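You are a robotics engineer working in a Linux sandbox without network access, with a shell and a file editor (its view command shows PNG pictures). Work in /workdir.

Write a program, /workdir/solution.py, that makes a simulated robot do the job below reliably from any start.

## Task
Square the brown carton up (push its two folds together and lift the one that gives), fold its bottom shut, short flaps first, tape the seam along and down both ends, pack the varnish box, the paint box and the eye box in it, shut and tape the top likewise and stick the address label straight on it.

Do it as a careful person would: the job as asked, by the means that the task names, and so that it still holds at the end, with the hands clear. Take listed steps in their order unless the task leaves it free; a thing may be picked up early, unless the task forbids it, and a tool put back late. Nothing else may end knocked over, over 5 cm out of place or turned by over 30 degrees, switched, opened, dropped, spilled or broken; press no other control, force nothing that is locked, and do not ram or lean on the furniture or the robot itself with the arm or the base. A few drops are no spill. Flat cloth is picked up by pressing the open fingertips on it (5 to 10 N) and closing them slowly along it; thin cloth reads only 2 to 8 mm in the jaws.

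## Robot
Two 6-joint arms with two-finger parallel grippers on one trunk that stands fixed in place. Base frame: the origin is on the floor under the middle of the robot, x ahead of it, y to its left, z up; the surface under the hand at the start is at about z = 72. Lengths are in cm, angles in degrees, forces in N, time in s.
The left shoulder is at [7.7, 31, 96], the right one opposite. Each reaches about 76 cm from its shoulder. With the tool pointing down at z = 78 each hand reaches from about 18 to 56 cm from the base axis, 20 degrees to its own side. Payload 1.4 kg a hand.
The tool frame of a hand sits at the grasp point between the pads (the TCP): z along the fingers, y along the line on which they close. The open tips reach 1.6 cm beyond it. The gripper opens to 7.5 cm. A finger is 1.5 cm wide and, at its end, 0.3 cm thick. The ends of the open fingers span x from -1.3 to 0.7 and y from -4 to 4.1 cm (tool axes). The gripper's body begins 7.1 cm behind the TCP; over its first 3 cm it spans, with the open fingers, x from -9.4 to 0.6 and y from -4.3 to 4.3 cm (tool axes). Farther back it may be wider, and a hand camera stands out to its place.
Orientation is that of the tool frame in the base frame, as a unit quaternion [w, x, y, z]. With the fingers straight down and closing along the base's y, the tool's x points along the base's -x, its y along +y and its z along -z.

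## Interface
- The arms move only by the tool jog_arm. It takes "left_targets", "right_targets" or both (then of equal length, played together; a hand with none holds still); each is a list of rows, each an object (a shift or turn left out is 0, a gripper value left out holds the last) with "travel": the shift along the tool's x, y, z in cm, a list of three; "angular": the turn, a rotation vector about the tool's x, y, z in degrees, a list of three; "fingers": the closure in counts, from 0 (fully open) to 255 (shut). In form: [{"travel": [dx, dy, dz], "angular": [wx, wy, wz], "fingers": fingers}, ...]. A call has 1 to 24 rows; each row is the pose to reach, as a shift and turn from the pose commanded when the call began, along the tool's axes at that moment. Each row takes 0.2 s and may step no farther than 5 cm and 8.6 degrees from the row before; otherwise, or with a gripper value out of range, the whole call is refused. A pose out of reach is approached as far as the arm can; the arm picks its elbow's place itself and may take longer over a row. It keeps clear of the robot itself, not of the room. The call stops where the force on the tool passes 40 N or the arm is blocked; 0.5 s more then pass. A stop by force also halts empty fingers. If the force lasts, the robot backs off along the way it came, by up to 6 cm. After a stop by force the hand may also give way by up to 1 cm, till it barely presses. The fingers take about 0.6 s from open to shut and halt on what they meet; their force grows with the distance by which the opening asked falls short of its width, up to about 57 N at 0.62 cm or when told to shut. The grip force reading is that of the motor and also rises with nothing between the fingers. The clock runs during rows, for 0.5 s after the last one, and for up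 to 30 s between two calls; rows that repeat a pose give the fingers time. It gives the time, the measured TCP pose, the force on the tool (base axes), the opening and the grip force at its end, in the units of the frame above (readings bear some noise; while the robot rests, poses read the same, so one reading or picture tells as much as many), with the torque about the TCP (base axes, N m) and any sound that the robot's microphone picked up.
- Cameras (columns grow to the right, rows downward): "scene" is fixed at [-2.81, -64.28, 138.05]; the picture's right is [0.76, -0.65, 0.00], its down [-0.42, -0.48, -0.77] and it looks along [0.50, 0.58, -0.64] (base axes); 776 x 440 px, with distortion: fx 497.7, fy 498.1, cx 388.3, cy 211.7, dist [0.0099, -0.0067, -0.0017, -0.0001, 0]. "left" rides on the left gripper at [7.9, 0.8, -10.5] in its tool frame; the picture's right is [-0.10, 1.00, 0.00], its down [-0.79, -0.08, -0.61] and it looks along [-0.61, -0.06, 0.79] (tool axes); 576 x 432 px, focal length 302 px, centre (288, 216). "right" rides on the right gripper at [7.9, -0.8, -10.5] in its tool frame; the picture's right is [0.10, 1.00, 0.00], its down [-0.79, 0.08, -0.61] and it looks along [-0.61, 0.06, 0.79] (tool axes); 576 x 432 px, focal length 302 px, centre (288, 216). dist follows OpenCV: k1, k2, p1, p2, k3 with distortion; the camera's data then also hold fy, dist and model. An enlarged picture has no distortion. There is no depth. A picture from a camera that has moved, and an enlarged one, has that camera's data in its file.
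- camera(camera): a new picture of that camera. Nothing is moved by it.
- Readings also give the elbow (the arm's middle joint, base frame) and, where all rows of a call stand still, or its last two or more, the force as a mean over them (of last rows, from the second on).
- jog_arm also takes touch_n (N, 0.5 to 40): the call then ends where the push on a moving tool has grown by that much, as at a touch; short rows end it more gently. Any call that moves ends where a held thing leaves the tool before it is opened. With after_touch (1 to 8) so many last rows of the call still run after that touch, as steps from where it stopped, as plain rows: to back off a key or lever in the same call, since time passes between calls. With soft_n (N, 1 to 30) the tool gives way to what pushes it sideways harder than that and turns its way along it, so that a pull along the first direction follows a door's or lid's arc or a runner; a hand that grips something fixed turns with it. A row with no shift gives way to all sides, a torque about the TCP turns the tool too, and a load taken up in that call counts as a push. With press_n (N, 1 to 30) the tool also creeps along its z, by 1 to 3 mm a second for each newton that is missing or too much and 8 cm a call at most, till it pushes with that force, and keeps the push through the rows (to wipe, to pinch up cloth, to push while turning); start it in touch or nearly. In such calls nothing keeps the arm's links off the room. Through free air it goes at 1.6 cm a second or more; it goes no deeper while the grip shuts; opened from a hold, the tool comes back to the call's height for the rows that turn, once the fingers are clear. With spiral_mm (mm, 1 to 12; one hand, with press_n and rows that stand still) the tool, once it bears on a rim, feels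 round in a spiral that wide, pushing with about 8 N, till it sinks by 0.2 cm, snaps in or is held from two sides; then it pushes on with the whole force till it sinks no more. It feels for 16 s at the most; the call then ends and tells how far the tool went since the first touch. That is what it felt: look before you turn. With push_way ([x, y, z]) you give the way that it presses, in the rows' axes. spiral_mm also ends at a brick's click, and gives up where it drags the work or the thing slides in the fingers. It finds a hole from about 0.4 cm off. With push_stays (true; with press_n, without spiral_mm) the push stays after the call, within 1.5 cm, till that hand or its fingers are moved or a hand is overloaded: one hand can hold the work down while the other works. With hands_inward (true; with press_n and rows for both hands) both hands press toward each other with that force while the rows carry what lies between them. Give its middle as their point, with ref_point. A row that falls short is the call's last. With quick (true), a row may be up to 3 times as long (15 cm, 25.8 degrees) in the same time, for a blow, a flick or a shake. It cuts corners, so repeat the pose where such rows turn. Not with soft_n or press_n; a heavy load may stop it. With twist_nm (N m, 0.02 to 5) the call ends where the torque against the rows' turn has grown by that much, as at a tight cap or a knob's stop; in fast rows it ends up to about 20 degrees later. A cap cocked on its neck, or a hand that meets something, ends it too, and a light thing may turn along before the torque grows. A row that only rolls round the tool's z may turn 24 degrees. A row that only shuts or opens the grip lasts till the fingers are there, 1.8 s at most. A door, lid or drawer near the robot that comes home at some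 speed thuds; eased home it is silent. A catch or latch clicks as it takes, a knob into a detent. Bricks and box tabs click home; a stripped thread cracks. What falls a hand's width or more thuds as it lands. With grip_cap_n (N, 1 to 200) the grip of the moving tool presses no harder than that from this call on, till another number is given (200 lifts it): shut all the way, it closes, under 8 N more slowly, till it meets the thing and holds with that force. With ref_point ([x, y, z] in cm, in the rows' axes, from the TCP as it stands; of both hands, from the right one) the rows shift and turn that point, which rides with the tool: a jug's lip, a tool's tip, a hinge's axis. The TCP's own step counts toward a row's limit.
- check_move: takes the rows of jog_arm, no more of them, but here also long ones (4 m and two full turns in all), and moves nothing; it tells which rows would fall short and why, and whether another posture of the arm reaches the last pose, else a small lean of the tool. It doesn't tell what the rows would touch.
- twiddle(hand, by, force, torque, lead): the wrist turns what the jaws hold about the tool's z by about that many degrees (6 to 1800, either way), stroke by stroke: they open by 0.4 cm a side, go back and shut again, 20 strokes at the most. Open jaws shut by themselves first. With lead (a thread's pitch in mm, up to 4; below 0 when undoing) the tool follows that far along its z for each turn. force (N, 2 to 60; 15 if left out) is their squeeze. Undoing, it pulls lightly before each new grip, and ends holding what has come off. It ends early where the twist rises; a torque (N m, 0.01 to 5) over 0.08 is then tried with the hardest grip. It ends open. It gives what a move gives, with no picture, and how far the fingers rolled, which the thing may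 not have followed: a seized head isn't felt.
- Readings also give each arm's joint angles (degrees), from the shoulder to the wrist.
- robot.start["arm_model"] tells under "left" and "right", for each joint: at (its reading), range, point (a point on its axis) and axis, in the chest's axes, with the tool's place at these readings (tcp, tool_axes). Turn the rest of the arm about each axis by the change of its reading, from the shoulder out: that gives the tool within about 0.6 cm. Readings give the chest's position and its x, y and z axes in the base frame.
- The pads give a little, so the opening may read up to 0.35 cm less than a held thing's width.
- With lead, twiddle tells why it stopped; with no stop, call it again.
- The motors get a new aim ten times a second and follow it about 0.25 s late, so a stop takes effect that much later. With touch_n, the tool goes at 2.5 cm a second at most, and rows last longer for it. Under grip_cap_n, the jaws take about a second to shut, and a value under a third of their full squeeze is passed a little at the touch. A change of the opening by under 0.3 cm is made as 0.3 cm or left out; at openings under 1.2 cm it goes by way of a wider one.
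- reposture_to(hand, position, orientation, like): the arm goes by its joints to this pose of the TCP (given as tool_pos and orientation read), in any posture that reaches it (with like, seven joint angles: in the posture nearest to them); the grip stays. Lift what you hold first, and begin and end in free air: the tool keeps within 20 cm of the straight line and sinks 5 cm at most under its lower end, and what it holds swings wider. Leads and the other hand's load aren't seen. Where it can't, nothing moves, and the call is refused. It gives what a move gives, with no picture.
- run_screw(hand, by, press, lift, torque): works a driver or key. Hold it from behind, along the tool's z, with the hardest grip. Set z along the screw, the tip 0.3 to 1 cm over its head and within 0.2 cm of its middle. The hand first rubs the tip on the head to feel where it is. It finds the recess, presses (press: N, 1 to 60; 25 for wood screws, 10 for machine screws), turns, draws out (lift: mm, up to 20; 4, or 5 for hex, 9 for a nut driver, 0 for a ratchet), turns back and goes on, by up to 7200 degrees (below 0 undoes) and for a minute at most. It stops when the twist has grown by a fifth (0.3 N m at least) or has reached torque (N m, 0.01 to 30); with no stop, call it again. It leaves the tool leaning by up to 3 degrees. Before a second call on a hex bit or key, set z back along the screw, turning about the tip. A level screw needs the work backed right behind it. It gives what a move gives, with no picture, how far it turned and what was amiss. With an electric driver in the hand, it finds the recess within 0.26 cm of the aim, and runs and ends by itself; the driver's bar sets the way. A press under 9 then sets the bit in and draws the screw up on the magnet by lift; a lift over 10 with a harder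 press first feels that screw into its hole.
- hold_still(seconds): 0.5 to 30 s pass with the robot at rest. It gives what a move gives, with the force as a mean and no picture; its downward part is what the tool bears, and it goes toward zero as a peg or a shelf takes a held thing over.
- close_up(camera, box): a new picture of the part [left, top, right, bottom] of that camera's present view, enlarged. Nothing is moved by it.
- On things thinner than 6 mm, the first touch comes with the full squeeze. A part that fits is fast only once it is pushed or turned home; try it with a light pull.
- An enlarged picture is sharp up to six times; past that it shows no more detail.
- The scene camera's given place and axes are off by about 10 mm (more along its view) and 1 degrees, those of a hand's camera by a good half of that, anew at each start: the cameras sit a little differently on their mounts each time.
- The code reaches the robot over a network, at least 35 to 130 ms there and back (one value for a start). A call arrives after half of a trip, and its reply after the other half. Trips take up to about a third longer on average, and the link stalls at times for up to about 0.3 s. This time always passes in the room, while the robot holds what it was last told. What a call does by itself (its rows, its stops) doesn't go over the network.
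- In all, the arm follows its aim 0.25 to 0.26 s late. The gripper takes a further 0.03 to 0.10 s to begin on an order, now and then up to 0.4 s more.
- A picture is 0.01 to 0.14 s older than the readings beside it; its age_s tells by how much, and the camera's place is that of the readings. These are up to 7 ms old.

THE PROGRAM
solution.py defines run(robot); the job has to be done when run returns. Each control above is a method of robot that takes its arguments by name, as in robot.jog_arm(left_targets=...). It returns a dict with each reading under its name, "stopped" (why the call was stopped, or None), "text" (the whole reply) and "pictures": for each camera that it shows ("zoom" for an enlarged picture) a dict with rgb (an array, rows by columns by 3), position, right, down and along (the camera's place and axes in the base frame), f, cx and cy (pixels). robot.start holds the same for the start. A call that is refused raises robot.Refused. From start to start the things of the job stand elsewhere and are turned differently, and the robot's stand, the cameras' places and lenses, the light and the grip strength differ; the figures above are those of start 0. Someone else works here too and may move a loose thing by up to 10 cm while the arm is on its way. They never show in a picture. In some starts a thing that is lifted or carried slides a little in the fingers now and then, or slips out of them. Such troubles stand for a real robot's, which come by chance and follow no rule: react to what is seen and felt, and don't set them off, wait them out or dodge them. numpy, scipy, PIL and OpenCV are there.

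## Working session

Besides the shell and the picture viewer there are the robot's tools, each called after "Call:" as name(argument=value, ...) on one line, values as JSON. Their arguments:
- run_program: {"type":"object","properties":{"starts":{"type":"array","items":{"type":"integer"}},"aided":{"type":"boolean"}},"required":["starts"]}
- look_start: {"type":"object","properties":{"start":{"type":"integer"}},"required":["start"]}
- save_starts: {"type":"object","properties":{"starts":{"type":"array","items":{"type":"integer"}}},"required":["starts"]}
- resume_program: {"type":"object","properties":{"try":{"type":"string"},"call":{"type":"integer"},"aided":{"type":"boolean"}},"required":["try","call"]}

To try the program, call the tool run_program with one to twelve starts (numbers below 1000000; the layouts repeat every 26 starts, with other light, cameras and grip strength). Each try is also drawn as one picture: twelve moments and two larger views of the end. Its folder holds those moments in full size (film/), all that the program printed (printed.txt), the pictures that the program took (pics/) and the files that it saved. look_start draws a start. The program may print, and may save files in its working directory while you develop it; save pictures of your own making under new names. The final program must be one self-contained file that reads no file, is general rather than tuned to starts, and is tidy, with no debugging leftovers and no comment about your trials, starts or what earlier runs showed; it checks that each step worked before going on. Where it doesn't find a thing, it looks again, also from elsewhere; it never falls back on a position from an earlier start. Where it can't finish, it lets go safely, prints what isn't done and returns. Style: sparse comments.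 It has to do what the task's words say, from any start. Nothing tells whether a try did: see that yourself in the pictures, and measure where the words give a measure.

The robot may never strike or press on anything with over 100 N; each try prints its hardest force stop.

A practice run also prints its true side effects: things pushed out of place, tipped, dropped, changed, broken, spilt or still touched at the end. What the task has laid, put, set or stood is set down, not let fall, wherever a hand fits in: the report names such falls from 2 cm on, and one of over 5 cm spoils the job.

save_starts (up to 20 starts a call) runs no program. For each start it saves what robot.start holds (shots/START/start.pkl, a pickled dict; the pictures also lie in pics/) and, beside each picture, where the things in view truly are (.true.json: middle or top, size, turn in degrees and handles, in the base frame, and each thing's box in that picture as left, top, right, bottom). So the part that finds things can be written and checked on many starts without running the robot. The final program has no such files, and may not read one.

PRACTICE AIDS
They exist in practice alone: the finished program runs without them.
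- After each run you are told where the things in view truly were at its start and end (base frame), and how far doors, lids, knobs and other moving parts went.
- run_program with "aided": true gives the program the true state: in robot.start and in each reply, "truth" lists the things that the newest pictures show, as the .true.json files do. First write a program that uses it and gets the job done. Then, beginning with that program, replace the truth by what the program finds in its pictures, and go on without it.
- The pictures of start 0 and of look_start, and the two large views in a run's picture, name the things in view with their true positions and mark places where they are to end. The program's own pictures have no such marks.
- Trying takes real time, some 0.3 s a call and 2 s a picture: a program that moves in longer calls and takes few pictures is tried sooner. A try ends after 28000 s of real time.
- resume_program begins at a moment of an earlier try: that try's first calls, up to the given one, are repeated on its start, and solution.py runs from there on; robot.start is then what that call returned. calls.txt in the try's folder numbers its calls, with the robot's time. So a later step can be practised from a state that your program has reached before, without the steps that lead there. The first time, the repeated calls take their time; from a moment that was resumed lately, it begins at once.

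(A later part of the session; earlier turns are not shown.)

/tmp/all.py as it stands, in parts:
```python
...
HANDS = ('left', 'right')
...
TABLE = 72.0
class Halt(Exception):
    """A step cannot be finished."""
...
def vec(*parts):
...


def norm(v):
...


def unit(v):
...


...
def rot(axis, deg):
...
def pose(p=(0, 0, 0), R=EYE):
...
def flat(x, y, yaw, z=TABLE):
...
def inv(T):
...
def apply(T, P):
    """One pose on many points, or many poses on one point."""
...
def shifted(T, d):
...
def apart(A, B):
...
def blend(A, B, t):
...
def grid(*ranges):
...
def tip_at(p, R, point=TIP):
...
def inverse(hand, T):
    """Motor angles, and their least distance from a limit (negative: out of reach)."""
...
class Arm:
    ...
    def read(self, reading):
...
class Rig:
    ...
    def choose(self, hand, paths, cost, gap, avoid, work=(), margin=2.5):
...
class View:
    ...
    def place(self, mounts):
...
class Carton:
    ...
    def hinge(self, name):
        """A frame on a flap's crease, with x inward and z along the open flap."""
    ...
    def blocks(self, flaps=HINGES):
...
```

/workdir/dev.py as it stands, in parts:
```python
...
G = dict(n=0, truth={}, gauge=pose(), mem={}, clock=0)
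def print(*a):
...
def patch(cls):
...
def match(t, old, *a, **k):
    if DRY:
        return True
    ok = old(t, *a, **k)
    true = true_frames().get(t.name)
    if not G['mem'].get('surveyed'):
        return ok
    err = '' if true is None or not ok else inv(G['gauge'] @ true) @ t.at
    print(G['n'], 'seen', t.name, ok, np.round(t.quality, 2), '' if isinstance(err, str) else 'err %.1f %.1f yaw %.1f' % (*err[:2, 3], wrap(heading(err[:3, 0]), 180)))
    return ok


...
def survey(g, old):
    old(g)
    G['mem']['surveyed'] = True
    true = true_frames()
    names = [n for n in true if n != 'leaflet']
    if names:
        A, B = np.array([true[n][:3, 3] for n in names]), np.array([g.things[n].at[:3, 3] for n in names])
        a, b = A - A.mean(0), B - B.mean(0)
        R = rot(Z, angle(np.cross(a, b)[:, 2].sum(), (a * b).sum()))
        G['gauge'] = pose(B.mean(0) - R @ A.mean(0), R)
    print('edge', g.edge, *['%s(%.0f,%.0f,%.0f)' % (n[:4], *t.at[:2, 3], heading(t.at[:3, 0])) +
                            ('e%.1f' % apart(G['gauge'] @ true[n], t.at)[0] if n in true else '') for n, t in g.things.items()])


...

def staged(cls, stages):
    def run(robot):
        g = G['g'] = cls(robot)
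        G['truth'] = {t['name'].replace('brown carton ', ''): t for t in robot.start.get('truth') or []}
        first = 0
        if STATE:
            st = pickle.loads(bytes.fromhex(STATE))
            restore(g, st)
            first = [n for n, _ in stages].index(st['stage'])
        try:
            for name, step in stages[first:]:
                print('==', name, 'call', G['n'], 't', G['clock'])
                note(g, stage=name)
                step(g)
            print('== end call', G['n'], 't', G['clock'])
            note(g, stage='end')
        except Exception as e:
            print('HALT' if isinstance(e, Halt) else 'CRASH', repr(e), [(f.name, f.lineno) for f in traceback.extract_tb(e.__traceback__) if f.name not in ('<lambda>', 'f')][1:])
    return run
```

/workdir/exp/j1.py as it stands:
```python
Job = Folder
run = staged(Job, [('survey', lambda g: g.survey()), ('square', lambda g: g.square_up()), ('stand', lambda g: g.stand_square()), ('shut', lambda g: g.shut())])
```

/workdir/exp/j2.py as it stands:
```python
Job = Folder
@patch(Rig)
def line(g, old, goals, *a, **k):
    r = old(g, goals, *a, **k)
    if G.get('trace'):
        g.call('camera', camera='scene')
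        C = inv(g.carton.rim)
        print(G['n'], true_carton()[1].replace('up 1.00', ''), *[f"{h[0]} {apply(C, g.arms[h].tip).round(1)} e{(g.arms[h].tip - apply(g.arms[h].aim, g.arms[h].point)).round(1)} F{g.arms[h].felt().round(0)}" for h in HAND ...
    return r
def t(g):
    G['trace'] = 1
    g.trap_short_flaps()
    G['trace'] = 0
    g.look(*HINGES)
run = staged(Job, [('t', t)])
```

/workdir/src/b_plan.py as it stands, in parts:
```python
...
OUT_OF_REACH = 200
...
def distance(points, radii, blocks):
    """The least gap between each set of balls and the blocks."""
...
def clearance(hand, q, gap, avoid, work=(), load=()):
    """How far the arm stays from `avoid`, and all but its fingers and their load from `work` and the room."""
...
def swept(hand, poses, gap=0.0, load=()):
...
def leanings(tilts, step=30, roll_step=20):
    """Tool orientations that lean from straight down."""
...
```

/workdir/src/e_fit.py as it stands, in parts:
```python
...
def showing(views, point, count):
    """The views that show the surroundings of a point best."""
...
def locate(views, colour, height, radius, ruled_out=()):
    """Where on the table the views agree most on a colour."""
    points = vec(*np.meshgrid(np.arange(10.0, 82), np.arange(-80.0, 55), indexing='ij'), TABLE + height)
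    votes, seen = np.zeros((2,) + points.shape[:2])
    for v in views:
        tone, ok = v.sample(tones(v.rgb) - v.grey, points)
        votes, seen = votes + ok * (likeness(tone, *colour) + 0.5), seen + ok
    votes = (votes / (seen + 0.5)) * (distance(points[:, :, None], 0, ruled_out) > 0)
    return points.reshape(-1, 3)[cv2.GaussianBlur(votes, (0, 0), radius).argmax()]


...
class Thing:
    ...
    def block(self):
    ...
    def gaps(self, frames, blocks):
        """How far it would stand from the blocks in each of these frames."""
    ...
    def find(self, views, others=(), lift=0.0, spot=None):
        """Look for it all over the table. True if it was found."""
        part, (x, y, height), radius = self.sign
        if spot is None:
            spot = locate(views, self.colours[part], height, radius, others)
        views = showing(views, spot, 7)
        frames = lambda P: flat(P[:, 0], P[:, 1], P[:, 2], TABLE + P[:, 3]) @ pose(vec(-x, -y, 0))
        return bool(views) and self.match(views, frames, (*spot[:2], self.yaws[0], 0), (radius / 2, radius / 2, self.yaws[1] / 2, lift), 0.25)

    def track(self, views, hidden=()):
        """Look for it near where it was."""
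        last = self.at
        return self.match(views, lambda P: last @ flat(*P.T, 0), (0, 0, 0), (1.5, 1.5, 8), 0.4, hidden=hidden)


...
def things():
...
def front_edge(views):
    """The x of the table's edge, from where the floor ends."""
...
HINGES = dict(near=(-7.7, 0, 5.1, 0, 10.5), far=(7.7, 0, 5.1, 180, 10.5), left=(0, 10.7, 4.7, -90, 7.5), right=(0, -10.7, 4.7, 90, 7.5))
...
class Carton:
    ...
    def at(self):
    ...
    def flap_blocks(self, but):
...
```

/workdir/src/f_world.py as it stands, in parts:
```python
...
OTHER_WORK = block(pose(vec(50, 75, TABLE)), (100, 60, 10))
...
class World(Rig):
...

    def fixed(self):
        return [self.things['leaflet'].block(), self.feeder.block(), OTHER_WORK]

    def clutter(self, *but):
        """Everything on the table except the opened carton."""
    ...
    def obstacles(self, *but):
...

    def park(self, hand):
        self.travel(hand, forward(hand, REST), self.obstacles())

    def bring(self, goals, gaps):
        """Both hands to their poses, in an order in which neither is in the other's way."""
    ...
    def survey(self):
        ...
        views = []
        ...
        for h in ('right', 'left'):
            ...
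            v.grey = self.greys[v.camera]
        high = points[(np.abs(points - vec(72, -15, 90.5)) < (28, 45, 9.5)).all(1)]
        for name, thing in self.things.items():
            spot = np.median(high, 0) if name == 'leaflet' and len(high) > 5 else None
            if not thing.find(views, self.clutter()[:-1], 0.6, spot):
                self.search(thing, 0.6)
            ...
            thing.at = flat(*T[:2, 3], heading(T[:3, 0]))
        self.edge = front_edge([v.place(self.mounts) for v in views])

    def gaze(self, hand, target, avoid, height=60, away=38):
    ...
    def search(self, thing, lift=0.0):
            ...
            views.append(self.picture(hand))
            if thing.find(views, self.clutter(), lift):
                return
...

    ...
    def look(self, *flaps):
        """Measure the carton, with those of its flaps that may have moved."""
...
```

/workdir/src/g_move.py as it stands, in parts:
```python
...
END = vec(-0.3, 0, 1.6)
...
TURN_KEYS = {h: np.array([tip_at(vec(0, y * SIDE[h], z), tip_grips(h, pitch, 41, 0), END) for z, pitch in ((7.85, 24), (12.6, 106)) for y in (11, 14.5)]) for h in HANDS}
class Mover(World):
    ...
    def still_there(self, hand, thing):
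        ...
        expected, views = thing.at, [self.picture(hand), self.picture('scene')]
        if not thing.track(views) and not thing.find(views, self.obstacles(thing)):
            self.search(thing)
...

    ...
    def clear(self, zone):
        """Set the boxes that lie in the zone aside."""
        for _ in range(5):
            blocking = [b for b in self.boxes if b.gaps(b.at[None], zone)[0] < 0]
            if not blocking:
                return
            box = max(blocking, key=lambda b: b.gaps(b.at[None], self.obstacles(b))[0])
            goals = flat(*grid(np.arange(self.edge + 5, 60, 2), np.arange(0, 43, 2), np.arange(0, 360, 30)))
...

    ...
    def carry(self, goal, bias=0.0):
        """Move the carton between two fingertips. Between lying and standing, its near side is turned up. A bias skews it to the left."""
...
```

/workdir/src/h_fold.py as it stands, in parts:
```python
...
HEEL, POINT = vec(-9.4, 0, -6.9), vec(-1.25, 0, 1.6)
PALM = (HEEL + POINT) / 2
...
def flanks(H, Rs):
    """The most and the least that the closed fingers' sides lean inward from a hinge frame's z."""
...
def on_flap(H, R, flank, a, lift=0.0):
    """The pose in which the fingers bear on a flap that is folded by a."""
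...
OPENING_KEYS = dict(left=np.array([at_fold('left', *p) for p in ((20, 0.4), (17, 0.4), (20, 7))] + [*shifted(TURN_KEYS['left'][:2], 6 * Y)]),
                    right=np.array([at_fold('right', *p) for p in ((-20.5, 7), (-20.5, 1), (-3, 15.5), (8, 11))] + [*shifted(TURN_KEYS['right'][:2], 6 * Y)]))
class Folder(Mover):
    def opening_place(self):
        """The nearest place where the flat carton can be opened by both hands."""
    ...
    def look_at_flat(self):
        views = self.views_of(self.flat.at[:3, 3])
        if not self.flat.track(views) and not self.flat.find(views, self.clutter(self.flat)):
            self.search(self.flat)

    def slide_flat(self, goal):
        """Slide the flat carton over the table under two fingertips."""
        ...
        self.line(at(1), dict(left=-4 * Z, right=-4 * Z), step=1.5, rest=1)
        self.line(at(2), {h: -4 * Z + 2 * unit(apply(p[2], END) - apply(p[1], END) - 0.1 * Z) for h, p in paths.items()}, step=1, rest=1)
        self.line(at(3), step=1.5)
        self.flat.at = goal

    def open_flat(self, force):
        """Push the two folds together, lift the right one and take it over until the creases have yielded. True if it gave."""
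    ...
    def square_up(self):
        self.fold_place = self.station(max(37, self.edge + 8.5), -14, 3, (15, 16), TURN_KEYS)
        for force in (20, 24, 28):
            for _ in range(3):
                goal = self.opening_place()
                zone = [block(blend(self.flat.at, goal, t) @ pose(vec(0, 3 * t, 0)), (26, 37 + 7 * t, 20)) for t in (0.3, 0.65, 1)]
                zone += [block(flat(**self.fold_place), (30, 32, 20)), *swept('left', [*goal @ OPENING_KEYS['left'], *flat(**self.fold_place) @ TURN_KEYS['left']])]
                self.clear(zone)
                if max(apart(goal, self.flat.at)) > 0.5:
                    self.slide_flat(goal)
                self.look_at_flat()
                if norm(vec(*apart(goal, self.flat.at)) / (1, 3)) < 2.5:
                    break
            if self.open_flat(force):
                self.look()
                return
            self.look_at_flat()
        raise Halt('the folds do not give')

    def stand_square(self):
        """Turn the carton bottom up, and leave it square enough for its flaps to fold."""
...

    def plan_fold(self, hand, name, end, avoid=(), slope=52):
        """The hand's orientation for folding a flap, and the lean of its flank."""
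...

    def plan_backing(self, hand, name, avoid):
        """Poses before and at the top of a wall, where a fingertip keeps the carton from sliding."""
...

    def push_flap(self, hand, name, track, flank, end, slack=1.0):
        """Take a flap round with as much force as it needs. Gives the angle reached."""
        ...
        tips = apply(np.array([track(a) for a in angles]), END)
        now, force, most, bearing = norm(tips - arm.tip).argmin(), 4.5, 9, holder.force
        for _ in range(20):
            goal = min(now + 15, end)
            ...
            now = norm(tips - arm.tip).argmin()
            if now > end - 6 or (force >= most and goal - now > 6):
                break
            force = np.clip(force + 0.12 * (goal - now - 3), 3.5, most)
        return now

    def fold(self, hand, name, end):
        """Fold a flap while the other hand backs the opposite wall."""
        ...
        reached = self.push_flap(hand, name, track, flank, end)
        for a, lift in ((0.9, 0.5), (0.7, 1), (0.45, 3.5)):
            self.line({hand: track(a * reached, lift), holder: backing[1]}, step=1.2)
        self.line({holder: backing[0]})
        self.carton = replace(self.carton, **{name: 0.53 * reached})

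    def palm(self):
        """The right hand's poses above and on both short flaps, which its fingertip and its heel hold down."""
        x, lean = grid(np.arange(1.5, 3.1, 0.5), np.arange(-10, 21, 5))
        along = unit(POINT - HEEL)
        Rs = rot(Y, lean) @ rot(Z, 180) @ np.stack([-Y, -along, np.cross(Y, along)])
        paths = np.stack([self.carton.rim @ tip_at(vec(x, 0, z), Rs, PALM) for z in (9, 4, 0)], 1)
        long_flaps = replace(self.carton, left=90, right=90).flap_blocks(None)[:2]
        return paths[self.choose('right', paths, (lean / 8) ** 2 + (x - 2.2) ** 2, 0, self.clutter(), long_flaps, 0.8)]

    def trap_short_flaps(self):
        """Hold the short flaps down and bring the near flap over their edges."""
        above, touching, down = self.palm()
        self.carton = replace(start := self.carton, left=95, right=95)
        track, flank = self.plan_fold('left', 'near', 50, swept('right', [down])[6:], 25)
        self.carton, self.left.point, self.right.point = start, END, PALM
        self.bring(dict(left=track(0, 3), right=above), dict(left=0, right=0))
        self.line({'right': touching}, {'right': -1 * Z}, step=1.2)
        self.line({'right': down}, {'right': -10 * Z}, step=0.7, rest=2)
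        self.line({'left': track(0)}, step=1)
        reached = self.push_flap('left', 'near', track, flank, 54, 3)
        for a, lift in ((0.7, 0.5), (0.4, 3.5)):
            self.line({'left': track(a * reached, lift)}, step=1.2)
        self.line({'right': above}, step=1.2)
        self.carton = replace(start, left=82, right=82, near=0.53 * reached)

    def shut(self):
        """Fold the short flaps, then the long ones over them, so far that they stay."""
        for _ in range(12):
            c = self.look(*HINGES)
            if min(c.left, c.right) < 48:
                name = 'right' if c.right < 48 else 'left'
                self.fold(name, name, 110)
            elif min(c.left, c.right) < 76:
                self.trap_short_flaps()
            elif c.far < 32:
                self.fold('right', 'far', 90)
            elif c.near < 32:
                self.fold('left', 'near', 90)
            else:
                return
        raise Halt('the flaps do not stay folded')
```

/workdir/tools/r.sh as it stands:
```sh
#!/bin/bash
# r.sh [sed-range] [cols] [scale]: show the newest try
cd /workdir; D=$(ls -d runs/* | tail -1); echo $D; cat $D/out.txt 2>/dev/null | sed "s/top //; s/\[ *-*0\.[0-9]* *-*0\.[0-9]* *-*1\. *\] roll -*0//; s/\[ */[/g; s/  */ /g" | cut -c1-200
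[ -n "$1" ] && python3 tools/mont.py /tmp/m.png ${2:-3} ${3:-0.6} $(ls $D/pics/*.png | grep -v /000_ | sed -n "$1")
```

Call:
resume_program(try="056_start26", call=180, aided=true)

```text
start 26: the program ran to its end; ended at 374 s after 41 calls; force stops 0; side effects: none; picture: runs/057_start26/film.png
truly, at the start (base frame, cm): varnish box middle [35.7, 7.6, 74.1], turned 95.0 degrees; brown carton inside top [41.3, -13.8, 79.8], turned -122.0 degrees; paint box middle [46.1, 8.4, 73.6], turned 126.0 degrees; eye box middle [44.6, 21.1, 73.4], turned 63.0 degrees; address label middle [59.6, 5.0, 79.5], turned -77.0 degrees; gift tray middle [25.3, 55.0, 73.7], turned -90.0 degrees; brown carton back bottom flap middle [29.6, -24.2, 73.1], turned to 0.0 degrees (shut 90.0, open 0.0); brown carton front bottom flap middle [37.5, -11.4, 72.2], turned to 0.0 degrees (shut 90.0, open 0.0); brown carton left bottom flap middle [39.4, -9.1, 72.8], turned to 0.0 degrees (shut 90.0, open 0.0); brown carton right bottom flap middle [28.4, -27.0, 72.4], turned to -0.0 degrees (shut 90.0, open 0.0); folded yellow t-shirt middle [46.5, 54.5, 75.0], turned -89.0 degrees; brown carton back wall middle [37.2, -28.9, 73.1], turned to 178.0 degrees (shut 90.0, open 0.0); folded blue t-shirt middle [45.7, 54.9, 73.0], turned -91.0 degrees; brown carton left wall middle [46.6, -13.5, 72.8], turned to 2.0 degrees (shut 90.0, open 0.0); brown carton right wall middle [35.6, -31.4, 72.4], turned to 2.0 degrees (shut 90.0, open 0.0); brown carton back top flap middle [44.8, -33.5, 73.1], turned to 0.0 degrees (shut 90.0, open 0.0)
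truly, at the end (base frame, cm): brown carton middle [28.1, -15.0, 84.6], turned -92.0 degrees; varnish box middle [32.3, 17.4, 74.1], turned 119.0 degrees; brown carton inside top [35.8, -15.4, 89.1], turned -92.0 degrees; paint box middle [54.5, 19.2, 73.6], turned 90.0 degrees; eye box middle [44.6, 21.1, 73.4], turned 63.0 degrees; address label middle [59.6, 5.0, 79.5], turned -77.0 degrees; brown carton front bottom flap middle [29.2, -15.1, 93.4], turned to 16.5 degrees (shut 90.0, open 0.0); brown carton left bottom flap middle [35.9, -8.8, 89.5], turned to 87.7 degrees (shut 90.0, open 0.0); brown carton right bottom flap middle [35.6, -22.7, 90.5], turned to 72.6 degrees (shut 90.0, open 0.0); brown carton back bottom flap middle [43.5, -16.3, 93.5], turned to -1.5 degrees (shut 90.0, open 0.0); brown carton left wall middle [36.3, -5.0, 84.6], turned to 87.5 degrees (shut 90.0, open 0.0); brown carton right wall middle [35.3, -26.4, 84.6], turned to 87.5 degrees (shut 90.0, open 0.0); brown carton back wall middle [43.4, -16.3, 84.6], turned to 92.5 degrees (shut 90.0, open 0.0); brown carton left top flap middle [36.3, -5.0, 76.2], turned to 0.0 degrees (shut 90.0, open 0.0); brown carton front top flap middle [28.2, -15.0, 75.8], turned to 2.0 degrees (shut 90.0, open 0.0); brown carton right top flap middle [35.3, -26.4, 76.2], turned to -0.0 degrees (shut 90.0, open 0.0)
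truly, parts that move: brown carton back bottom flap turns from 90 (shut) to 0 (open) degrees: 0 at the start, -1.5 to 0 on the way, -1.5 at the end; brown carton front bottom flap turns from 90 (shut) to 0 (open) degrees: 0 at the start, -1.2 to 33.8 on the way, 16.5 at the end; brown carton left bottom flap turns from 90 (shut) to 0 (open) degrees: 0 at the start, 0 to 115.1 on the way, 87.7 at the end; brown carton right bottom flap turns from 90 (shut) to 0 (open) degrees: -0 at the start, -0 to 111.4 on the way, 72.6 at the end; brown carton back wall turns from 90 (shut) to 0 (open) degrees: 178 at the start, 45 to 178 on the way, 92.5 at the end; brown carton left wall turns from 90 (shut) to 0 (open) degrees: 2 at the start, 2 to 135 on the way, 87.5 at the end; brown carton right wall turns from 90 (shut) to 0 (open) degrees: 2 at the start, 2 to 135 on the way, 87.5 at the end; brown carton back top flap turns from 90 (shut) to 0 (open) degrees: 0 at the start, 0 to 4 on the way, 0.2 at the end
```

```bash
cd /workdir && tools/r.sh
```

```text
runs/057_start26
== t call 180 t 325.2
180 > trap_short_flaps
185 (37.0 -14.8 z84.6) yaw 0.5 skew -3.1 up -1.00 Bl=59 Br=61 l [-11.7 0.1 7.4] e[-0. -0. -0.] F[0. -0. 0.] r [1.5 0. 3.9] e[-0. 0. -0.1] F[-0. -0. -0.]
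187 (37.1 -14.8 z84.6) yaw 0.1 skew -2.6 up -1.00 Bl=97 Br=108 l [-11.7 0.2 7.4] e[-0. 0. -0.1] F[0. -0. 0.] r [1.2 -0.4 -1.3] e[-0.3 -0.4 -1.3] F[-1. -2. -5.]
189 (37.1 -14.8 z84.6) yaw 0.1 skew -2.6 up -1.00 Bl=97 Br=108 l [-9. 0.1 6. ] e[0. -0. 0.1] F[-0. -0. -0.] r [1.2 -0.4 -1.3] e[-0.3 -0.4 -1.3] F[-1. -2. -5.]
191 (37.1 -14.8 z84.6) yaw 0.3 skew -2.6 up -1.00 Bf=13 Bl=98 Br=109 l [-6.6 0.2 5.8] e[0.6 0.1 0.2] F[2. -0. -2.] r [1.2 -0.4 -1.4] e[-0.3 -0.4 -1.4] F[-2. -2. -4.]
193 (37.5 -14.8 z84.6) yaw 0.0 skew -2.4 up -1.00 Bf=27 Bl=99 Br=110 Tb=3 l [-4.6 0.2 5.3] e[0.5 0. 0.6] F[3. -2. -3.] r [1.5 -0.4 -1.4] e[-0. -0.4 -1.4] F[-2. -2. -4.]
195 (37.5 -14.9 z84.6) yaw -0.0 skew -2.2 up -1.00 Bf=33 Bl=99 Br=110 Tb=4 l [-4. -0.1 4.9] e[-0.2 -0.3 1.2] F[3. -4. -5.] r [1.5 -0.4 -1.4] e[-0. -0.4 -1.4] F[-2. -3. -3.]
197 (37.6 -14.9 z84.6) yaw -0.5 skew -2.0 up -1.00 Bf=33 Bl=99 Br=110 Tb=4 l [-3.9 -0.2 4.9] e[-0.3 -0.3 1.4] F[4. -5. -6.] r [1.6 -0.5 -1.5] e[0.1 -0.5 -1.5] F[-2. -2. -4.]
199 (37.7 -15.0 z84.6) yaw -0.4 skew -1.8 up -1.00 Bf=33 Bl=99 Br=110 Tb=4 l [-3.8 -0.2 4.8] e[-0.2 -0.4 1.4] F[5. -4. -7.] r [1.6 -0.5 -1.5] e[0.1 -0.5 -1.5] F[-3. -3. -4.]
201 (37.7 -15.0 z84.6) yaw -0.4 skew -1.8 up -1.00 Bf=33 Bl=99 Br=110 Tb=4 l [-3.8 -0.2 4.8] e[-0.1 -0.3 1.4] F[5. -4. -8.] r [1.5 -0.5 -1.5] e[0. -0.5 -1.5] F[-3. -2. -4.]
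203 (37.7 -15.0 z84.6) yaw -0.5 skew -1.8 up -1.00 Bf=33 Bl=100 Br=110 Tb=4 l [-3.7 -0.2 4.8] e[-0.1 -0.3 1.3] F[6. -4. -8.] r [1.6 -0.5 -1.5] e[0.1 -0.5 -1.5] F[-4. -3. -3.]
205 (37.7 -15.0 z84.6) yaw -0.5 skew -1.8 up -1.00 Bf=33 Bl=100 Br=111 Tb=4 l [-3.7 -0.2 4.8] e[-0.1 -0.3 1.3] F[6. -4. -9.] r [1.6 -0.5 -1.5] e[0.1 -0.5 -1.5] F[-4. -3. -3.]
207 (37.7 -15.0 z84.6) yaw -0.5 skew -1.8 up -1.00 Bf=34 Bl=101 Br=111 Tb=4 l [-3.7 -0.1 4.7] e[-0. -0.3 1.2] F[7. -4. -9.] r [1.5 -0.5 -1.6] e[0. -0.5 -1.6] F[-5. -3. -3.]
209 (37.7 -15.0 z84.6) yaw -0.5 skew -1.8 up -1.00 Bf=34 Bl=101 Br=111 Tb=4 l [-3.7 -0.1 4.7] e[-0. -0.3 1.2] F[7. -4. -9.] r [1.5 -0.5 -1.6] e[0. -0.5 -1.6] F[-5. -3. -3.]
211 (37.6 -15.0 z84.6) yaw -0.4 skew -1.8 up -1.00 Bf=21 Bl=101 Br=111 Tb=3 l [-5.9 -0.2 5.8] e[-0.2 -0.4 0.7] F[1. -0. -1.] r [1.4 -0.5 -1.6] e[-0.1 -0.5 -1.6] F[-4. -2. -3.]
213 (37.5 -15.0 z84.6) yaw -0.5 skew -1.8 up -1.00 Bf=17 Bl=101 Br=111 Tb=3 l [-9.7 0. 7.4] e[0.1 -0.1 0.1] F[-0. 1. 0.] r [1.3 -0.5 -1.6] e[-0.2 -0.5 -1.6] F[-4. -2. -3.]
215 (36.2 -15.2 z84.6) yaw -2.0 skew -2.5 up -1.00 Bf=16 Bl=88 Br=73 l [-9.8 0. 7.4] e[0. -0.1 0.1] F[-0. 0. 0.] r [1.7 -0.2 8.9] e[0.2 -0.2 -0.1] F[0. 1. -0.]
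221 SEEN (36.3 -15.2) yaw -2.3 skew -2.4 n17 f1 l88 r74 like 0.87 1s | TRUE (36.2 -15.2 z84.6) yaw -2.0 skew -2.5 up -1.00 Bf=16 Bl=88 Br=73
== end call 221 t 373.5
```

```bash
cd /workdir && python3 - <<'E'
def sub(f,a,b,n=1):
    s=open(f).read(); assert a in s,(f,a); open(f,'w').write(s.replace(a,b,n))
f='src/h_fold.py'
s=open(f).read()
i=s.index("    def palm(self)")
s=s[:i]+'''    def palm(self):
        """The right hand's poses above and on both short flaps, which its fingertip and its heel hold down, and with the heel raised."""
        x, lean, way = grid((1.8, 2.3), np.arange(-10, 21, 5), (-10, -5, 0))
        along = unit(POINT - HEEL)
        Rs = rot(Z, way) @ rot(Y, lean) @ rot(Z, 180) @ np.stack([-Y, -along, np.cross(Y, along)])
        poses = [tip_at(vec(x, 0, z), Rs, PALM) for z in (9, 4, 0)]
        poses += [tip_at(apply(poses[2], POINT) + z * Z, rot(X, -46) @ Rs, POINT) for z in (-0.8, 9)]
        paths = self.carton.rim @ np.stack(poses, 1)
        long_flaps = self.carton.flap_blocks(None)[:2]
        return paths[self.choose('right', paths, (lean / 8) ** 2 + (way / 8) ** 2 - x, 0, self.clutter(), long_flaps, 0.8)]

    def trap_short_flaps(self):
        """Hold the short flaps down and fold the near flap over them."""
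        above, touching, down, raised, away = self.palm()
        self.carton = replace(start := self.carton, left=95, right=95, far=0)
        track, flank = self.plan_fold('left', 'near', 90, swept('right', [raised]), -15)
        self.carton, self.left.point, self.right.point = start, END, PALM
        self.bring(dict(left=track(0, 3), right=above), dict(left=0, right=0))
        self.line({'right': touching}, {'right': -1 * Z}, step=1.2)
        self.line({'right': down}, {'right': -10 * Z}, step=0.7, rest=2)
        self.line({'left': track(0)}, step=1)
        reached = self.push_flap('left', 'near', track, flank, 36, 3)
        if reached > 24:
            self.right.point = POINT
            self.line({'right': raised}, {'right': self.right.force * (1, 1, 0.4)}, step=1)
            reached = self.push_flap('left', 'near', track, flank, 90, 3)
        self.line({'left': track(0.85 * reached, 0.5), 'right': self.right.aim}, step=1.2)
        for a, lift in ((0.7, 1), (0.4, 3.5)):
            self.line({'left': track(a * reached, lift)}, step=1.2)
        self.line({'right': shifted(self.right.aim, 9.5 * Z)}, step=1.2)
        self.carton = replace(start, left=85, right=85, near=0.53 * reached)

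    def shut(self, place):
        """Fold the short flaps, then the long ones over them, so far that they stay."""
        for _ in range(12):
            c = self.look(*HINGES)
            if norm(vec(*apart(c.at, flat(**place))) / (4, 10)) > 1:
                self.carry(replace(c, **place))
            elif min(c.left, c.right) < 47:
                name = 'right' if c.right < 47 else 'left'
                self.fold(name, name, 110)
            elif c.near < 32 or min(c.left, c.right) < 76:
                self.trap_short_flaps()
            elif c.far < 32:
                self.fold('right', 'far', 90)
            else:
                return
        raise Halt('the flaps do not stay folded')
'''
s=s.replace('''        now, force, most, bearing = norm(tips - arm.tip).argmin(), 4.5, 9, holder.force
''','''        now, force, most, bearing = norm(tips - arm.tip).argmin(), 4.5, 9, holder.force * Z
''')
s=s.replace('''            if now > end - 6 or (force >= most and goal - now > 6):
                break
''','''            if now > end - 6 or (force >= most and goal - now >= 6):
                break
''')
s=s.replace('''        self.line(at(2), {h: -4 * Z + 2 * unit(apply(p[2], END) - apply(p[1], END) - 0.1 * Z) for h, p in paths.items()}, step=1, rest=1)
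        self.line(at(3), step=1.5)
''','''        pull = {h: -4 * Z + 2 * unit(apply(p[2], END) - apply(p[1], END) - 0.1 * Z) for h, p in paths.items()}
        for _ in range(3):
            self.line(at(2), pull, step=1, rest=1)
            pull = {h: pull[h] + 2 * (apply(paths[h][2], END) - self.arms[h].tip) * (1, 1, 0) for h in HANDS}
        self.line(at(2), dict(left=-2 * Z, right=-2 * Z))
        self.line(at(3), step=1.5)
''')
i=s.index("        for force in (20, 24, 28):");j=s.index("    def stand_square")
s=s[:i]+'''        for force in (20, 24, 28):
            for _ in range(5):
                self.look_at_flat()
                goal = self.opening_place()
                zone = [block(blend(self.flat.at, goal, t) @ pose(vec(0, 3 * t, 0)), (26, 37 + 7 * t, 20)) for t in (0.3, 0.65, 1)]
                zone += [block(flat(**self.fold_place), (30, 32, 20)), *swept('left', [*goal @ OPENING_KEYS['left'], *flat(**self.fold_place) @ TURN_KEYS['left']])]
                if self.clear(zone):
                    continue
                if max(apart(goal, self.flat.at)) < 0.5:
                    break
                self.slide_flat(goal)
            if self.open_flat(force):
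                self.look()
                return
        raise Halt('the folds do not give')

'''+s[j:]
open(f,'w').write(s)
f='src/g_move.py'
sub(f,'''        """Set the boxes that lie in the zone aside."""
        for _ in range(5):
            blocking = [b for b in self.boxes if b.gaps(b.at[None], zone)[0] < 0]
            if not blocking:
                return
''','''        """Set the boxes that lie in the zone aside. Gives how many were moved."""
        for moved in range(6):
            blocking = [b for b in self.boxes if b.at is not None and b.gaps(b.at[None], zone)[0] < 0]
            if not blocking:
                return moved
''')
f='src/e_fit.py'
sub(f,'''    """Where on the table the views agree most on a colour."""''','''    """The places on the table where the views agree most on a colour, the likeliest first."""''')
sub(f,'''    votes = (votes / (seen + 0.5)) * (distance(points[:, :, None], 0, ruled_out) > 0)
    return points.reshape(-1, 3)[cv2.GaussianBlur(votes, (0, 0), radius).argmax()]
''','''    votes = cv2.GaussianBlur(votes / (seen + 0.5) * (distance(points[:, :, None], 0, ruled_out) > 0), (0, 0), radius)
    peaks = (votes == cv2.dilate(votes, np.ones((4 * radius + 1,) * 2, np.uint8))) & (votes >= votes.max() - 0.6 * abs(votes.max()))
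    return points[peaks][np.argsort(-votes[peaks])[:3]]
''')
sub(f,'''        if spot is None:
            spot = locate(views, self.colours[part], height, radius, others)
        views = showing(views, spot, 7)
        frames = lambda P: flat(P[:, 0], P[:, 1], P[:, 2], TABLE + P[:, 3]) @ pose(vec(-x, -y, 0))
        return bool(views) and self.match(views, frames, (*spot[:2], self.yaws[0], 0), (radius / 2, radius / 2, self.yaws[1] / 2, lift), 0.25)
''','''        frames = lambda P: flat(P[:, 0], P[:, 1], P[:, 2], TABLE + P[:, 3]) @ pose(vec(-x, -y, 0))
        least = 0.25
        for spot in locate(views, self.colours[part], height, radius, others) if spot is None else [spot]:
            shown = showing(views, spot, 7)
            if shown and self.match(shown, frames, (*spot[:2], self.yaws[0], 0), (radius / 2, radius / 2, self.yaws[1] / 2, lift), least):
                least = self.quality[1]
        return least > 0.25
''')
f='src/f_world.py'
sub(f,'''        high = points[''','''        self.edge = front_edge(views)
        high = points[''')
sub(f,"thing.find(views, self.clutter()[:-1], 0.6, spot)","thing.find(views, self.ruled_out(thing), 0.6, spot)")
sub(f,"thing.find(views, self.clutter(), lift)","thing.find(views, self.ruled_out(thing), lift)")
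sub(f,'''        self.edge = front_edge([v.place(self.mounts) for v in views])
''','')
sub(f,'''    def fixed(self):
        return [self.things['leaflet'].block(), self.feeder.block(), OTHER_WORK]

''','')
sub(f,'''    def park(self, hand):''','''    def ruled_out(self, thing):
        return self.obstacles(thing) + [block(pose(vec(self.edge - 50, 0, TABLE)), (98, 300, 60))]

    def park(self, hand):''')
sub('src/g_move.py',"thing.find(views, self.obstacles(thing))","thing.find(views, self.ruled_out(thing))")
sub('src/h_fold.py',"self.flat.find(views, self.clutter(self.flat))","self.flat.find(views, self.ruled_out(self.flat))")
sub('dev.py','''    if not G['mem'].get('surveyed'):
        return ok
''','''    if not G['mem'].get('surveyed'):
        G['mem'].setdefault('q', []).append('%s%s%.2f' % (t.name[:2], '+-'[not ok], t.quality[1]))
        return ok
''')
sub('dev.py',"    print('edge', g.edge,","    print(*G['mem'].get('q', []))\n    print('edge', g.edge,")
sub('exp/j1.py',"g.shut()","g.shut(g.fold_place)")
E
python3 tools/b.py exp/j1.py && python3 tools/dry.py all | cut -c1-170 | grep -v "'gaze'\|opening_place\|'pick'\|> slide" | awk '!s[$0]++' | grep -v "^---.*cpu [0-9]$" | head -50;  python3 tools/b.py exp/j2.py 056_start26 180 t
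```

```text
  score 7 ['left'] ['fold', 'plan_fold'] 11 [5.4 5.4 4.8 2.5 0.9 5.4] z [ 0.14 -0.24 -0.96] x [-0.16  0.95 -0.26]
  score 13 ['left'] ['trap_short_flaps', 'plan_fold'] 52 [-0.4  0.4  0.7  0.  -0.3  0.8] z [ 0.64 -0.37 -0.67] x [ 0.5   0.87 -0.  ]
  score 32 ['left', 'right'] ['square_up', 'station'] 3 5 [1.8 1.8 4.9 4.9] [1.8 1.8 5.4 5.4] z [ 0.62 -0.72 -0.31] x [-0.4   0.04 -0.91]
  score 16 ['left'] ['fold', 'plan_fold'] 3 [5.4 5.4 4.  1.5 0.1 5.4] z [ 0.2  -0.35 -0.91] x [-0.13  0.91 -0.38]
  score 13 ['left'] ['trap_short_flaps', 'plan_fold'] 53 [-0.4  0.7  0.7  0.2 -0.1  1. ] z [ 0.64 -0.37 -0.67] x [ 0.5   0.87 -0.  ]
  lack 1.2 left ['look', 'views_of', 'bring']
  score 6 ['left'] ['fold', 'plan_fold'] 8 [5.4 5.4 4.5 2.2 0.6 5.4] z [ 0.24 -0.14 -0.96] x [-0.47  0.85 -0.24]
  score 12 ['left'] ['trap_short_flaps', 'plan_fold'] 52 [ 0.2  1.   0.7  0.  -0.3  1. ] z [ 0.64 -0.37 -0.67] x [ 0.5   0.87 -0.  ]
  score 13 ['left'] ['fold', 'plan_fold'] 9 [5.4 5.4 4.7 2.4 0.8 5.4] z [ 0.2  -0.35 -0.91] x [-0.46  0.79 -0.41]
  score 15 ['left'] ['trap_short_flaps', 'plan_fold'] 48 [ 0.   1.   0.8 -0.3 -0.6  1.3] z [ 0.72 -0.41 -0.56] x [-0.17  0.68 -0.72]
  score 10 ['left'] ['fold', 'plan_fold'] 6 [5.4 5.4 4.4 2.  0.1 5.4] z [ 0.14 -0.24 -0.96] x [ 0.19  0.96 -0.21]
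  score 12 ['left'] ['trap_short_flaps', 'plan_fold'] 51 [ 1.1  1.8  0.7  0.1 -0.2  1. ] z [ 0.64 -0.37 -0.67] x [ 0.5   0.87 -0.  ]
  score 7 ['left'] ['fold', 'plan_fold'] 5 [5.4 5.4 4.8 2.5 0.9 5.4] z [ 0.14 -0.24 -0.96] x [-0.16  0.95 -0.26]
  score 12 ['left'] ['trap_short_flaps', 'plan_fold'] 48 [ 0.5  1.4  0.9 -0.1 -0.3  1.5] z [ 0.72 -0.41 -0.56] x [-0.17  0.68 -0.72]
  score 10 ['left'] ['f', 'slide_flat'] 4 [3.  0.7 1.6 2.1] z [-0.02 -0.64 -0.77] x [-0.98  0.17 -0.11]
  score 12 ['left'] ['fold', 'plan_fold'] 12 [5.4 5.4 5.1 2.9 1.6 5.4] z [-0.   -0.41 -0.91] x [ 0.17  0.9  -0.4 ]
  score 15 ['left'] ['trap_short_flaps', 'plan_fold'] 49 [ 0.8  1.8  0.8 -0.3 -0.6  1.3] z [ 0.72 -0.41 -0.56] x [-0.17  0.68 -0.72]
  score 9 ['left'] ['fold', 'plan_fold'] 4 [5.4 5.4 4.  1.6 0.  5.4] z [ 0.24 -0.14 -0.96] x [-0.15  0.97 -0.18]
  score 12 ['left'] ['trap_short_flaps', 'plan_fold'] 50 [ 1.6  2.1  0.7  0.1 -0.2  1. ] z [ 0.64 -0.37 -0.67] x [ 0.5   0.87 -0.  ]
056_start26 call 180
```

Call:
resume_program(try="056_start26", call=180, aided=true)

```text
start 26: the program ran to its end; ended at 373 s after 35 calls; force stops 0; side effects: none; picture: runs/058_start26/film.png
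truly, at the start (base frame, cm): varnish box middle [35.7, 7.6, 74.1], turned 95.0 degrees; brown carton inside top [41.3, -13.8, 79.8], turned -122.0 degrees; paint box middle [46.1, 8.4, 73.6], turned 126.0 degrees; eye box middle [44.6, 21.1, 73.4], turned 63.0 degrees; address label middle [59.6, 5.0, 79.5], turned -77.0 degrees; gift tray middle [25.3, 55.0, 73.7], turned -90.0 degrees; brown carton back bottom flap middle [29.6, -24.2, 73.1], turned to 0.0 degrees (shut 90.0, open 0.0); brown carton front bottom flap middle [37.5, -11.4, 72.2], turned to 0.0 degrees (shut 90.0, open 0.0); brown carton left bottom flap middle [39.4, -9.1, 72.8], turned to 0.0 degrees (shut 90.0, open 0.0); brown carton right bottom flap middle [28.4, -27.0, 72.4], turned to -0.0 degrees (shut 90.0, open 0.0); folded yellow t-shirt middle [46.5, 54.5, 75.0], turned -89.0 degrees; brown carton back wall middle [37.2, -28.9, 73.1], turned to 178.0 degrees (shut 90.0, open 0.0); folded blue t-shirt middle [45.7, 54.9, 73.0], turned -91.0 degrees; brown carton left wall middle [46.6, -13.5, 72.8], turned to 2.0 degrees (shut 90.0, open 0.0); brown carton right wall middle [35.6, -31.4, 72.4], turned to 2.0 degrees (shut 90.0, open 0.0); brown carton back top flap middle [44.8, -33.5, 73.1], turned to 0.0 degrees (shut 90.0, open 0.0)
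truly, at the end (base frame, cm): brown carton middle [34.1, -15.6, 84.6], turned -75.0 degrees; varnish box middle [32.3, 17.4, 74.1], turned 119.0 degrees; brown carton inside top [41.6, -13.7, 89.1], turned -75.0 degrees; paint box middle [54.5, 19.2, 73.6], turned 90.0 degrees; eye box middle [44.6, 21.1, 73.4], turned 63.0 degrees; address label middle [59.6, 5.0, 79.5], turned -77.0 degrees; brown carton front bottom flap middle [34.1, -15.6, 93.5], turned to -0.7 degrees (shut 90.0, open 0.0); brown carton left bottom flap middle [39.6, -6.9, 91.3], turned to 59.5 degrees (shut 90.0, open 0.0); brown carton left wall middle [38.9, -3.7, 84.6], turned to 86.9 degrees (shut 90.0, open 0.0); brown carton back bottom flap middle [49.2, -12.4, 93.5], turned to -0.8 degrees (shut 90.0, open 0.0); brown carton right bottom flap middle [43.7, -20.9, 90.8], turned to 67.2 degrees (shut 90.0, open 0.0); brown carton back wall middle [49.2, -12.4, 84.6], turned to 93.1 degrees (shut 90.0, open 0.0); brown carton right wall middle [44.4, -24.4, 84.6], turned to 86.9 degrees (shut 90.0, open 0.0); brown carton left top flap middle [38.9, -3.7, 76.2], turned to -0.0 degrees (shut 90.0, open 0.0); brown carton front top flap middle [34.1, -15.6, 75.8], turned to -0.3 degrees (shut 90.0, open 0.0); brown carton back top flap middle [49.1, -12.5, 75.8], turned to 1.5 degrees (shut 90.0, open 0.0)
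truly, parts that move: brown carton back bottom flap turns from 90 (shut) to 0 (open) degrees: 0 at the start, -0.8 to 0 on the way, -0.8 at the end; brown carton front bottom flap turns from 90 (shut) to 0 (open) degrees: 0 at the start, -1.2 to 10.1 on the way, -0.7 at the end; brown carton left bottom flap turns from 90 (shut) to 0 (open) degrees: 0 at the start, 0 to 103.7 on the way, 59.5 at the end; brown carton right bottom flap turns from 90 (shut) to 0 (open) degrees: -0 at the start, -0 to 117.5 on the way, 67.2 at the end; brown carton back wall turns from 90 (shut) to 0 (open) degrees: 178 at the start, 92.5 to 178 on the way, 93.1 at the end; brown carton left wall turns from 90 (shut) to 0 (open) degrees: 2 at the start, 2 to 87.5 on the way, 86.9 at the end; brown carton right wall turns from 90 (shut) to 0 (open) degrees: 2 at the start, 2 to 87.5 on the way, 86.9 at the end; brown carton back top flap turns from 90 (shut) to 0 (open) degrees: 0 at the start, 0 to 7.2 on the way, 1.5 at the end
```

```bash
cd /workdir && tools/r.sh
```

```text
runs/058_start26
== t call 180 t 325.2
180 > trap_short_flaps
 score 13 ['left'] ['trap_short_flaps', 'plan_fold'] 53 [0.4 1.1 0.6 -0. -0.3 0.9]
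185 (37.1 -14.8 z84.6) yaw 0.5 skew -3.1 up -1.00 Bl=59 Br=64 l [-11.2 0.1 5.4] e[-0.1 -0. -0.1] F[0. -0. 0.] r [1.8 -0. 3.9] e[-0. -0. -0.1] F[-0. -0. -0.]
187 (37.0 -14.8 z84.6) yaw 0.4 skew -2.6 up -1.00 Bl=97 Br=112 l [-11.2 0.1 5.4] e[-0.1 -0. -0.1] F[0. -0. 0.] r [1.3 -0.5 -1.3] e[-0.5 -0.5 -1.3] F[-1. -2. -5.]
189 (37.0 -14.8 z84.6) yaw 0.3 skew -2.6 up -1.00 Bl=97 Br=112 l [-8.2 0.1 5.5] e[-0.1 -0.1 -0. ] F[0. -0. -0.] r [1.3 -0.5 -1.3] e[-0.5 -0.5 -1.3] F[-1. -2. -5.]
191 (37.5 -14.8 z84.6) yaw 0.2 skew -2.5 up -1.00 Bf=10 Bl=100 Br=114 Tb=3 l [-6.5 0.2 5.6] e[0.1 0.1 0.3] F[4. -0. -1.] r [1.1 -0.4 -1.6] e[-0.7 -0.4 -1.6] F[-3. -3. -4.]
193 (38.2 -14.8 z84.7) yaw 0.2 skew -2.5 up -1.00 Bf=10 Bl=102 Br=116 Tb=7 l [-5.9 -0.1 4.3] e[-0.6 -0.2 -0.5] F[5. -0. -2.] r [1.4 -0.4 -1.7] e[-0.4 -0.4 -1.7] F[-3. -3. -3.]
195 (38.6 -14.8 z84.8) yaw 0.2 skew -2.5 up -1.00 Bf=9 Bl=103 Br=118 Tb=7 l [-5.6 -0. 3.7] e[-0.8 -0.2 -0.9] F[5. -0. -1.] r [1.4 -0.4 -1.7] e[-0.4 -0.4 -1.7] F[-3. -3. -3.]
197 (40.6 -14.4 z84.7) yaw 10.4 skew -2.7 up -1.00 Bl=104 Br=67 l [-4.6 0.6 3.7] e[0.3 0.4 -0.8] F[3. 0. -0.] r [1.5 5.2 -1.4] e[-0.3 -0.7 -0.6] F[-1. 0. -2.]
199 (41.5 -13.8 z84.6) yaw 14.6 skew -2.6 up -1.00 Bl=103 Br=67 l [-3.9 0.9 0.9] e[-0.5 0.7 -2.1] F[2. 0. -1.] r [1.9 5.6 -1.3] e[0.1 -0.3 -0.5] F[-0. 0. -2.]
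201 (41.7 -13.7 z84.6) yaw 14.4 skew -2.6 up -1.00 Bl=103 Br=67 l [-3.7 0.7 -1.6] e[-1.2 0.5 -2. ] F[2. -0. -1.] r [2. 5.6 -1.3] e[0.2 -0.3 -0.5] F[-1. 0. -2.]
203 (42.0 -13.5 z84.6) yaw 15.2 skew -2.6 up -1.00 Bl=100 Br=67 l [-3.3 0.1 -1. ] e[-0.7 -0. -1. ] F[1. 0. 1.] r [2.2 5.8 -1.1] e[0.4 -0.1 -0.3] F[-0. 0. 1.]
205 (42.0 -13.4 z84.6) yaw 15.2 skew -2.6 up -1.00 Bl=99 Br=67 l [-3.3 -0. 1.6] e[-0.6 -0.2 -0.5] F[1. 0. 1.] r [2.2 5.8 -1.1] e[0.4 -0.1 -0.3] F[-0. 0. 1.]
207 (42.0 -13.4 z84.6) yaw 15.2 skew -2.6 up -1.00 Bl=99 Br=67 l [-6.5 0. 6.6] e[-0. -0.1 0.1] F[0. 0. 0.] r [2.2 5.8 -1. ] e[0.4 -0.1 -0.2] F[-0. 0. 1.]
209 (42.0 -13.5 z84.6) yaw 15.6 skew -3.1 up -1.00 Bl=60 Br=67 l [-6.5 0. 6.6] e[-0. -0.1 0.1] F[0. 0. 0.] r [2. 5.8 8.6] e[0.2 -0.1 -0.1] F[-0. 0. 0.]
215 SEEN (42.1 -13.5) yaw 15.5 skew -2.5 n90 f0 l60 r69 like 0.91 1s | TRUE (42.0 -13.5 z84.6) yaw 15.6 skew -3.1 up -1.00 Bl=60 Br=67
== end call 215 t 372.9
```

```bash
cd /workdir && python3 - <<'E'
f='src/h_fold.py'
s=open(f).read()
i=s.index("    def palm(self)");j=s.index("    def shut(")
s=s[:i]+'''    def palm(self):
        """The right hand's poses away from, above and on both short flaps, which its fingertip and its heel hold down."""
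        x, lean, way = grid((1.8, 2.3), np.arange(-10, 21, 5), (-10, -5, 0))
        along = unit(POINT - HEEL)
        Rs = rot(Z, way) @ rot(Y, lean) @ rot(Z, 180) @ np.stack([-Y, -along, np.cross(Y, along)])
        paths = np.stack([self.carton.rim @ tip_at(vec(x, y, z), Rs, PALM) for y, z in ((-5, 11), (0, 4.5), (0, 0))], 1)
        return paths[self.choose('right', paths, (lean / 8) ** 2 + (way / 8) ** 2 - x, 0, self.clutter(), self.carton.flap_blocks(None)[:2], 0.8)]

    def trap_short_flaps(self):
        """Hold the short flaps down, bring the near flap over their edges, and fold it on once the right hand has left."""
        away, above, down = self.palm()
        self.carton = replace(start := self.carton, left=95, right=95)
        track, flank = self.plan_fold('left', 'near', 90, swept('right', [away]), 60, swept('right', [above, down]))
        self.carton, self.left.point, self.right.point = start, END, PALM
        self.bring(dict(left=track(0, 3), right=away), dict(left=0, right=0))
        self.line({'right': above}, step=1.5)
        self.line({'right': down}, {'right': -10 * Z}, step=0.7, rest=2)
        self.line({'left': track(0)}, step=1)
        reached = self.push_flap('left', 'near', track, flank, 36, 1.5)
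        self.line({'left': track(reached), 'right': down}, {'left': 0.5 * self.left.force, 'right': -7 * Z})
        self.line({'right': above}, step=1.2)
        self.line({'right': away})
        if reached > 24:
            reached = self.push_flap('left', 'near', track, flank, 90, 99)
        self.let_up({'left': track}, reached)
        self.carton = replace(start, left=85, right=85, near=0.53 * reached)

'''+s[j:]
s=s.replace('''        for a, lift in ((0.9, 0.5), (0.7, 1), (0.45, 3.5)):
            self.line({hand: track(a * reached, lift), holder: backing[1]}, step=1.2)
''','''        self.let_up({hand: track, holder: lambda *_: backing[1]}, reached)
''')
s=s.replace('''    def fold(self, hand''','''    def let_up(self, tracks, reached):
        for a, lift in ((0.9, 0.5), (0.7, 1), (0.45, 3.5)):
            self.line({h: track(a * reached, lift) for h, track in tracks.items()}, step=1.2)

    def fold(self, hand''')
i=s.index("    def plan_fold");j=s.index("    def plan_backing")
s=s[:i]+'''    def plan_fold(self, hand, name, end, avoid=(), slope=52, at_first=()):
        """The hand's track for folding a flap, and the lean of its flank. Some blocks are in the way only at first."""
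        Rs = leanings(np.arange(0, 65, 8))
        i, aside = grid(np.arange(len(Rs)), (3, 5, 7) if at_first else (0,))
        H = self.carton.hinge(name) @ pose(aside[:, None] * Y)
        flank, back = (slopes[i] for slopes in flanks(H[0], Rs))
        paths = np.stack([on_flap(H, Rs[i], flank, a, lift) for a, lift in ((0, 3), (0, 0), (end / 2.6, 0), (end / 1.5, 0), (end, 0), (end / 2, 3.5))], 1)
        cost = ((flank - slope) / 10) ** 2 + (np.maximum(-55 - back, 0) / 5) ** 2 + (aside / 5) ** 2
        if at_first:
            near = np.flatnonzero((cost < 8) & (inverse(hand, paths)[1].min(1) > 0))
            cost += OUT_OF_REACH
            cost[near] += 2 * np.maximum(1 - clearance(hand, inverse(hand, paths[near, 1:3])[0], 0, at_first).min(1), 0) ** 2 - OUT_OF_REACH
        k = self.choose(hand, paths, cost, 0, [*self.clutter(), *avoid, *self.carton.flap_blocks(name)], self.carton.blocks(()), 1.5)
        return lambda a, lift=0.0: on_flap(H[k], Rs[i[k]], flank[k], a, lift), flank[k]

'''+s[j:]
open(f,'w').write(s)
s=open('dev.py').read()
s=s.replace("def staged(","""@patch(Folder)
def plan_fold(g, old, *a, **k):
    track, flank = old(g, *a, **k)
    if len(a) > 5:
        print('  flank %.0f' % flank, apply(inv(g.carton.rim), apply(track(0), END)), track(0)[:3, 2], clearance('left', inverse('left', np.array([track(0), track(35)]))[0], 0, a[5]))
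    return track, flank


def staged(""")
open('dev.py','w').write(s)
E
python3 tools/b.py exp/j1.py && python3 tools/dry.py 0,2,5,7,14,23 v | cut -c1-170 | grep  "flank\|trap_short_flaps'\|HALT\|CRASH\|lack\|palm";  python3 tools/b.py exp/j2.py 056_start26 180 t
```

```text
  flank 56 [-9.58  3.    6.7 ] [-0.   -0.9  -0.44] [2.25 0.65]
  flank 60 [-9.63  3.    6.84] [-0.   -0.83 -0.56] [2.71 1.35]
  flank 60 [-9.63  3.    6.84] [-0.   -0.83 -0.56] [2.31 1.27]
  flank 61 [-9.65  3.    6.89] [-0.   -0.83 -0.56] [2.2  1.07]
  flank 56 [-9.58  3.    6.7 ] [-0.   -0.9  -0.44] [2.25 0.65]
  flank 61 [-9.65  3.    6.89] [-0.   -0.83 -0.56] [2.2  1.07]
056_start26 call 180
```

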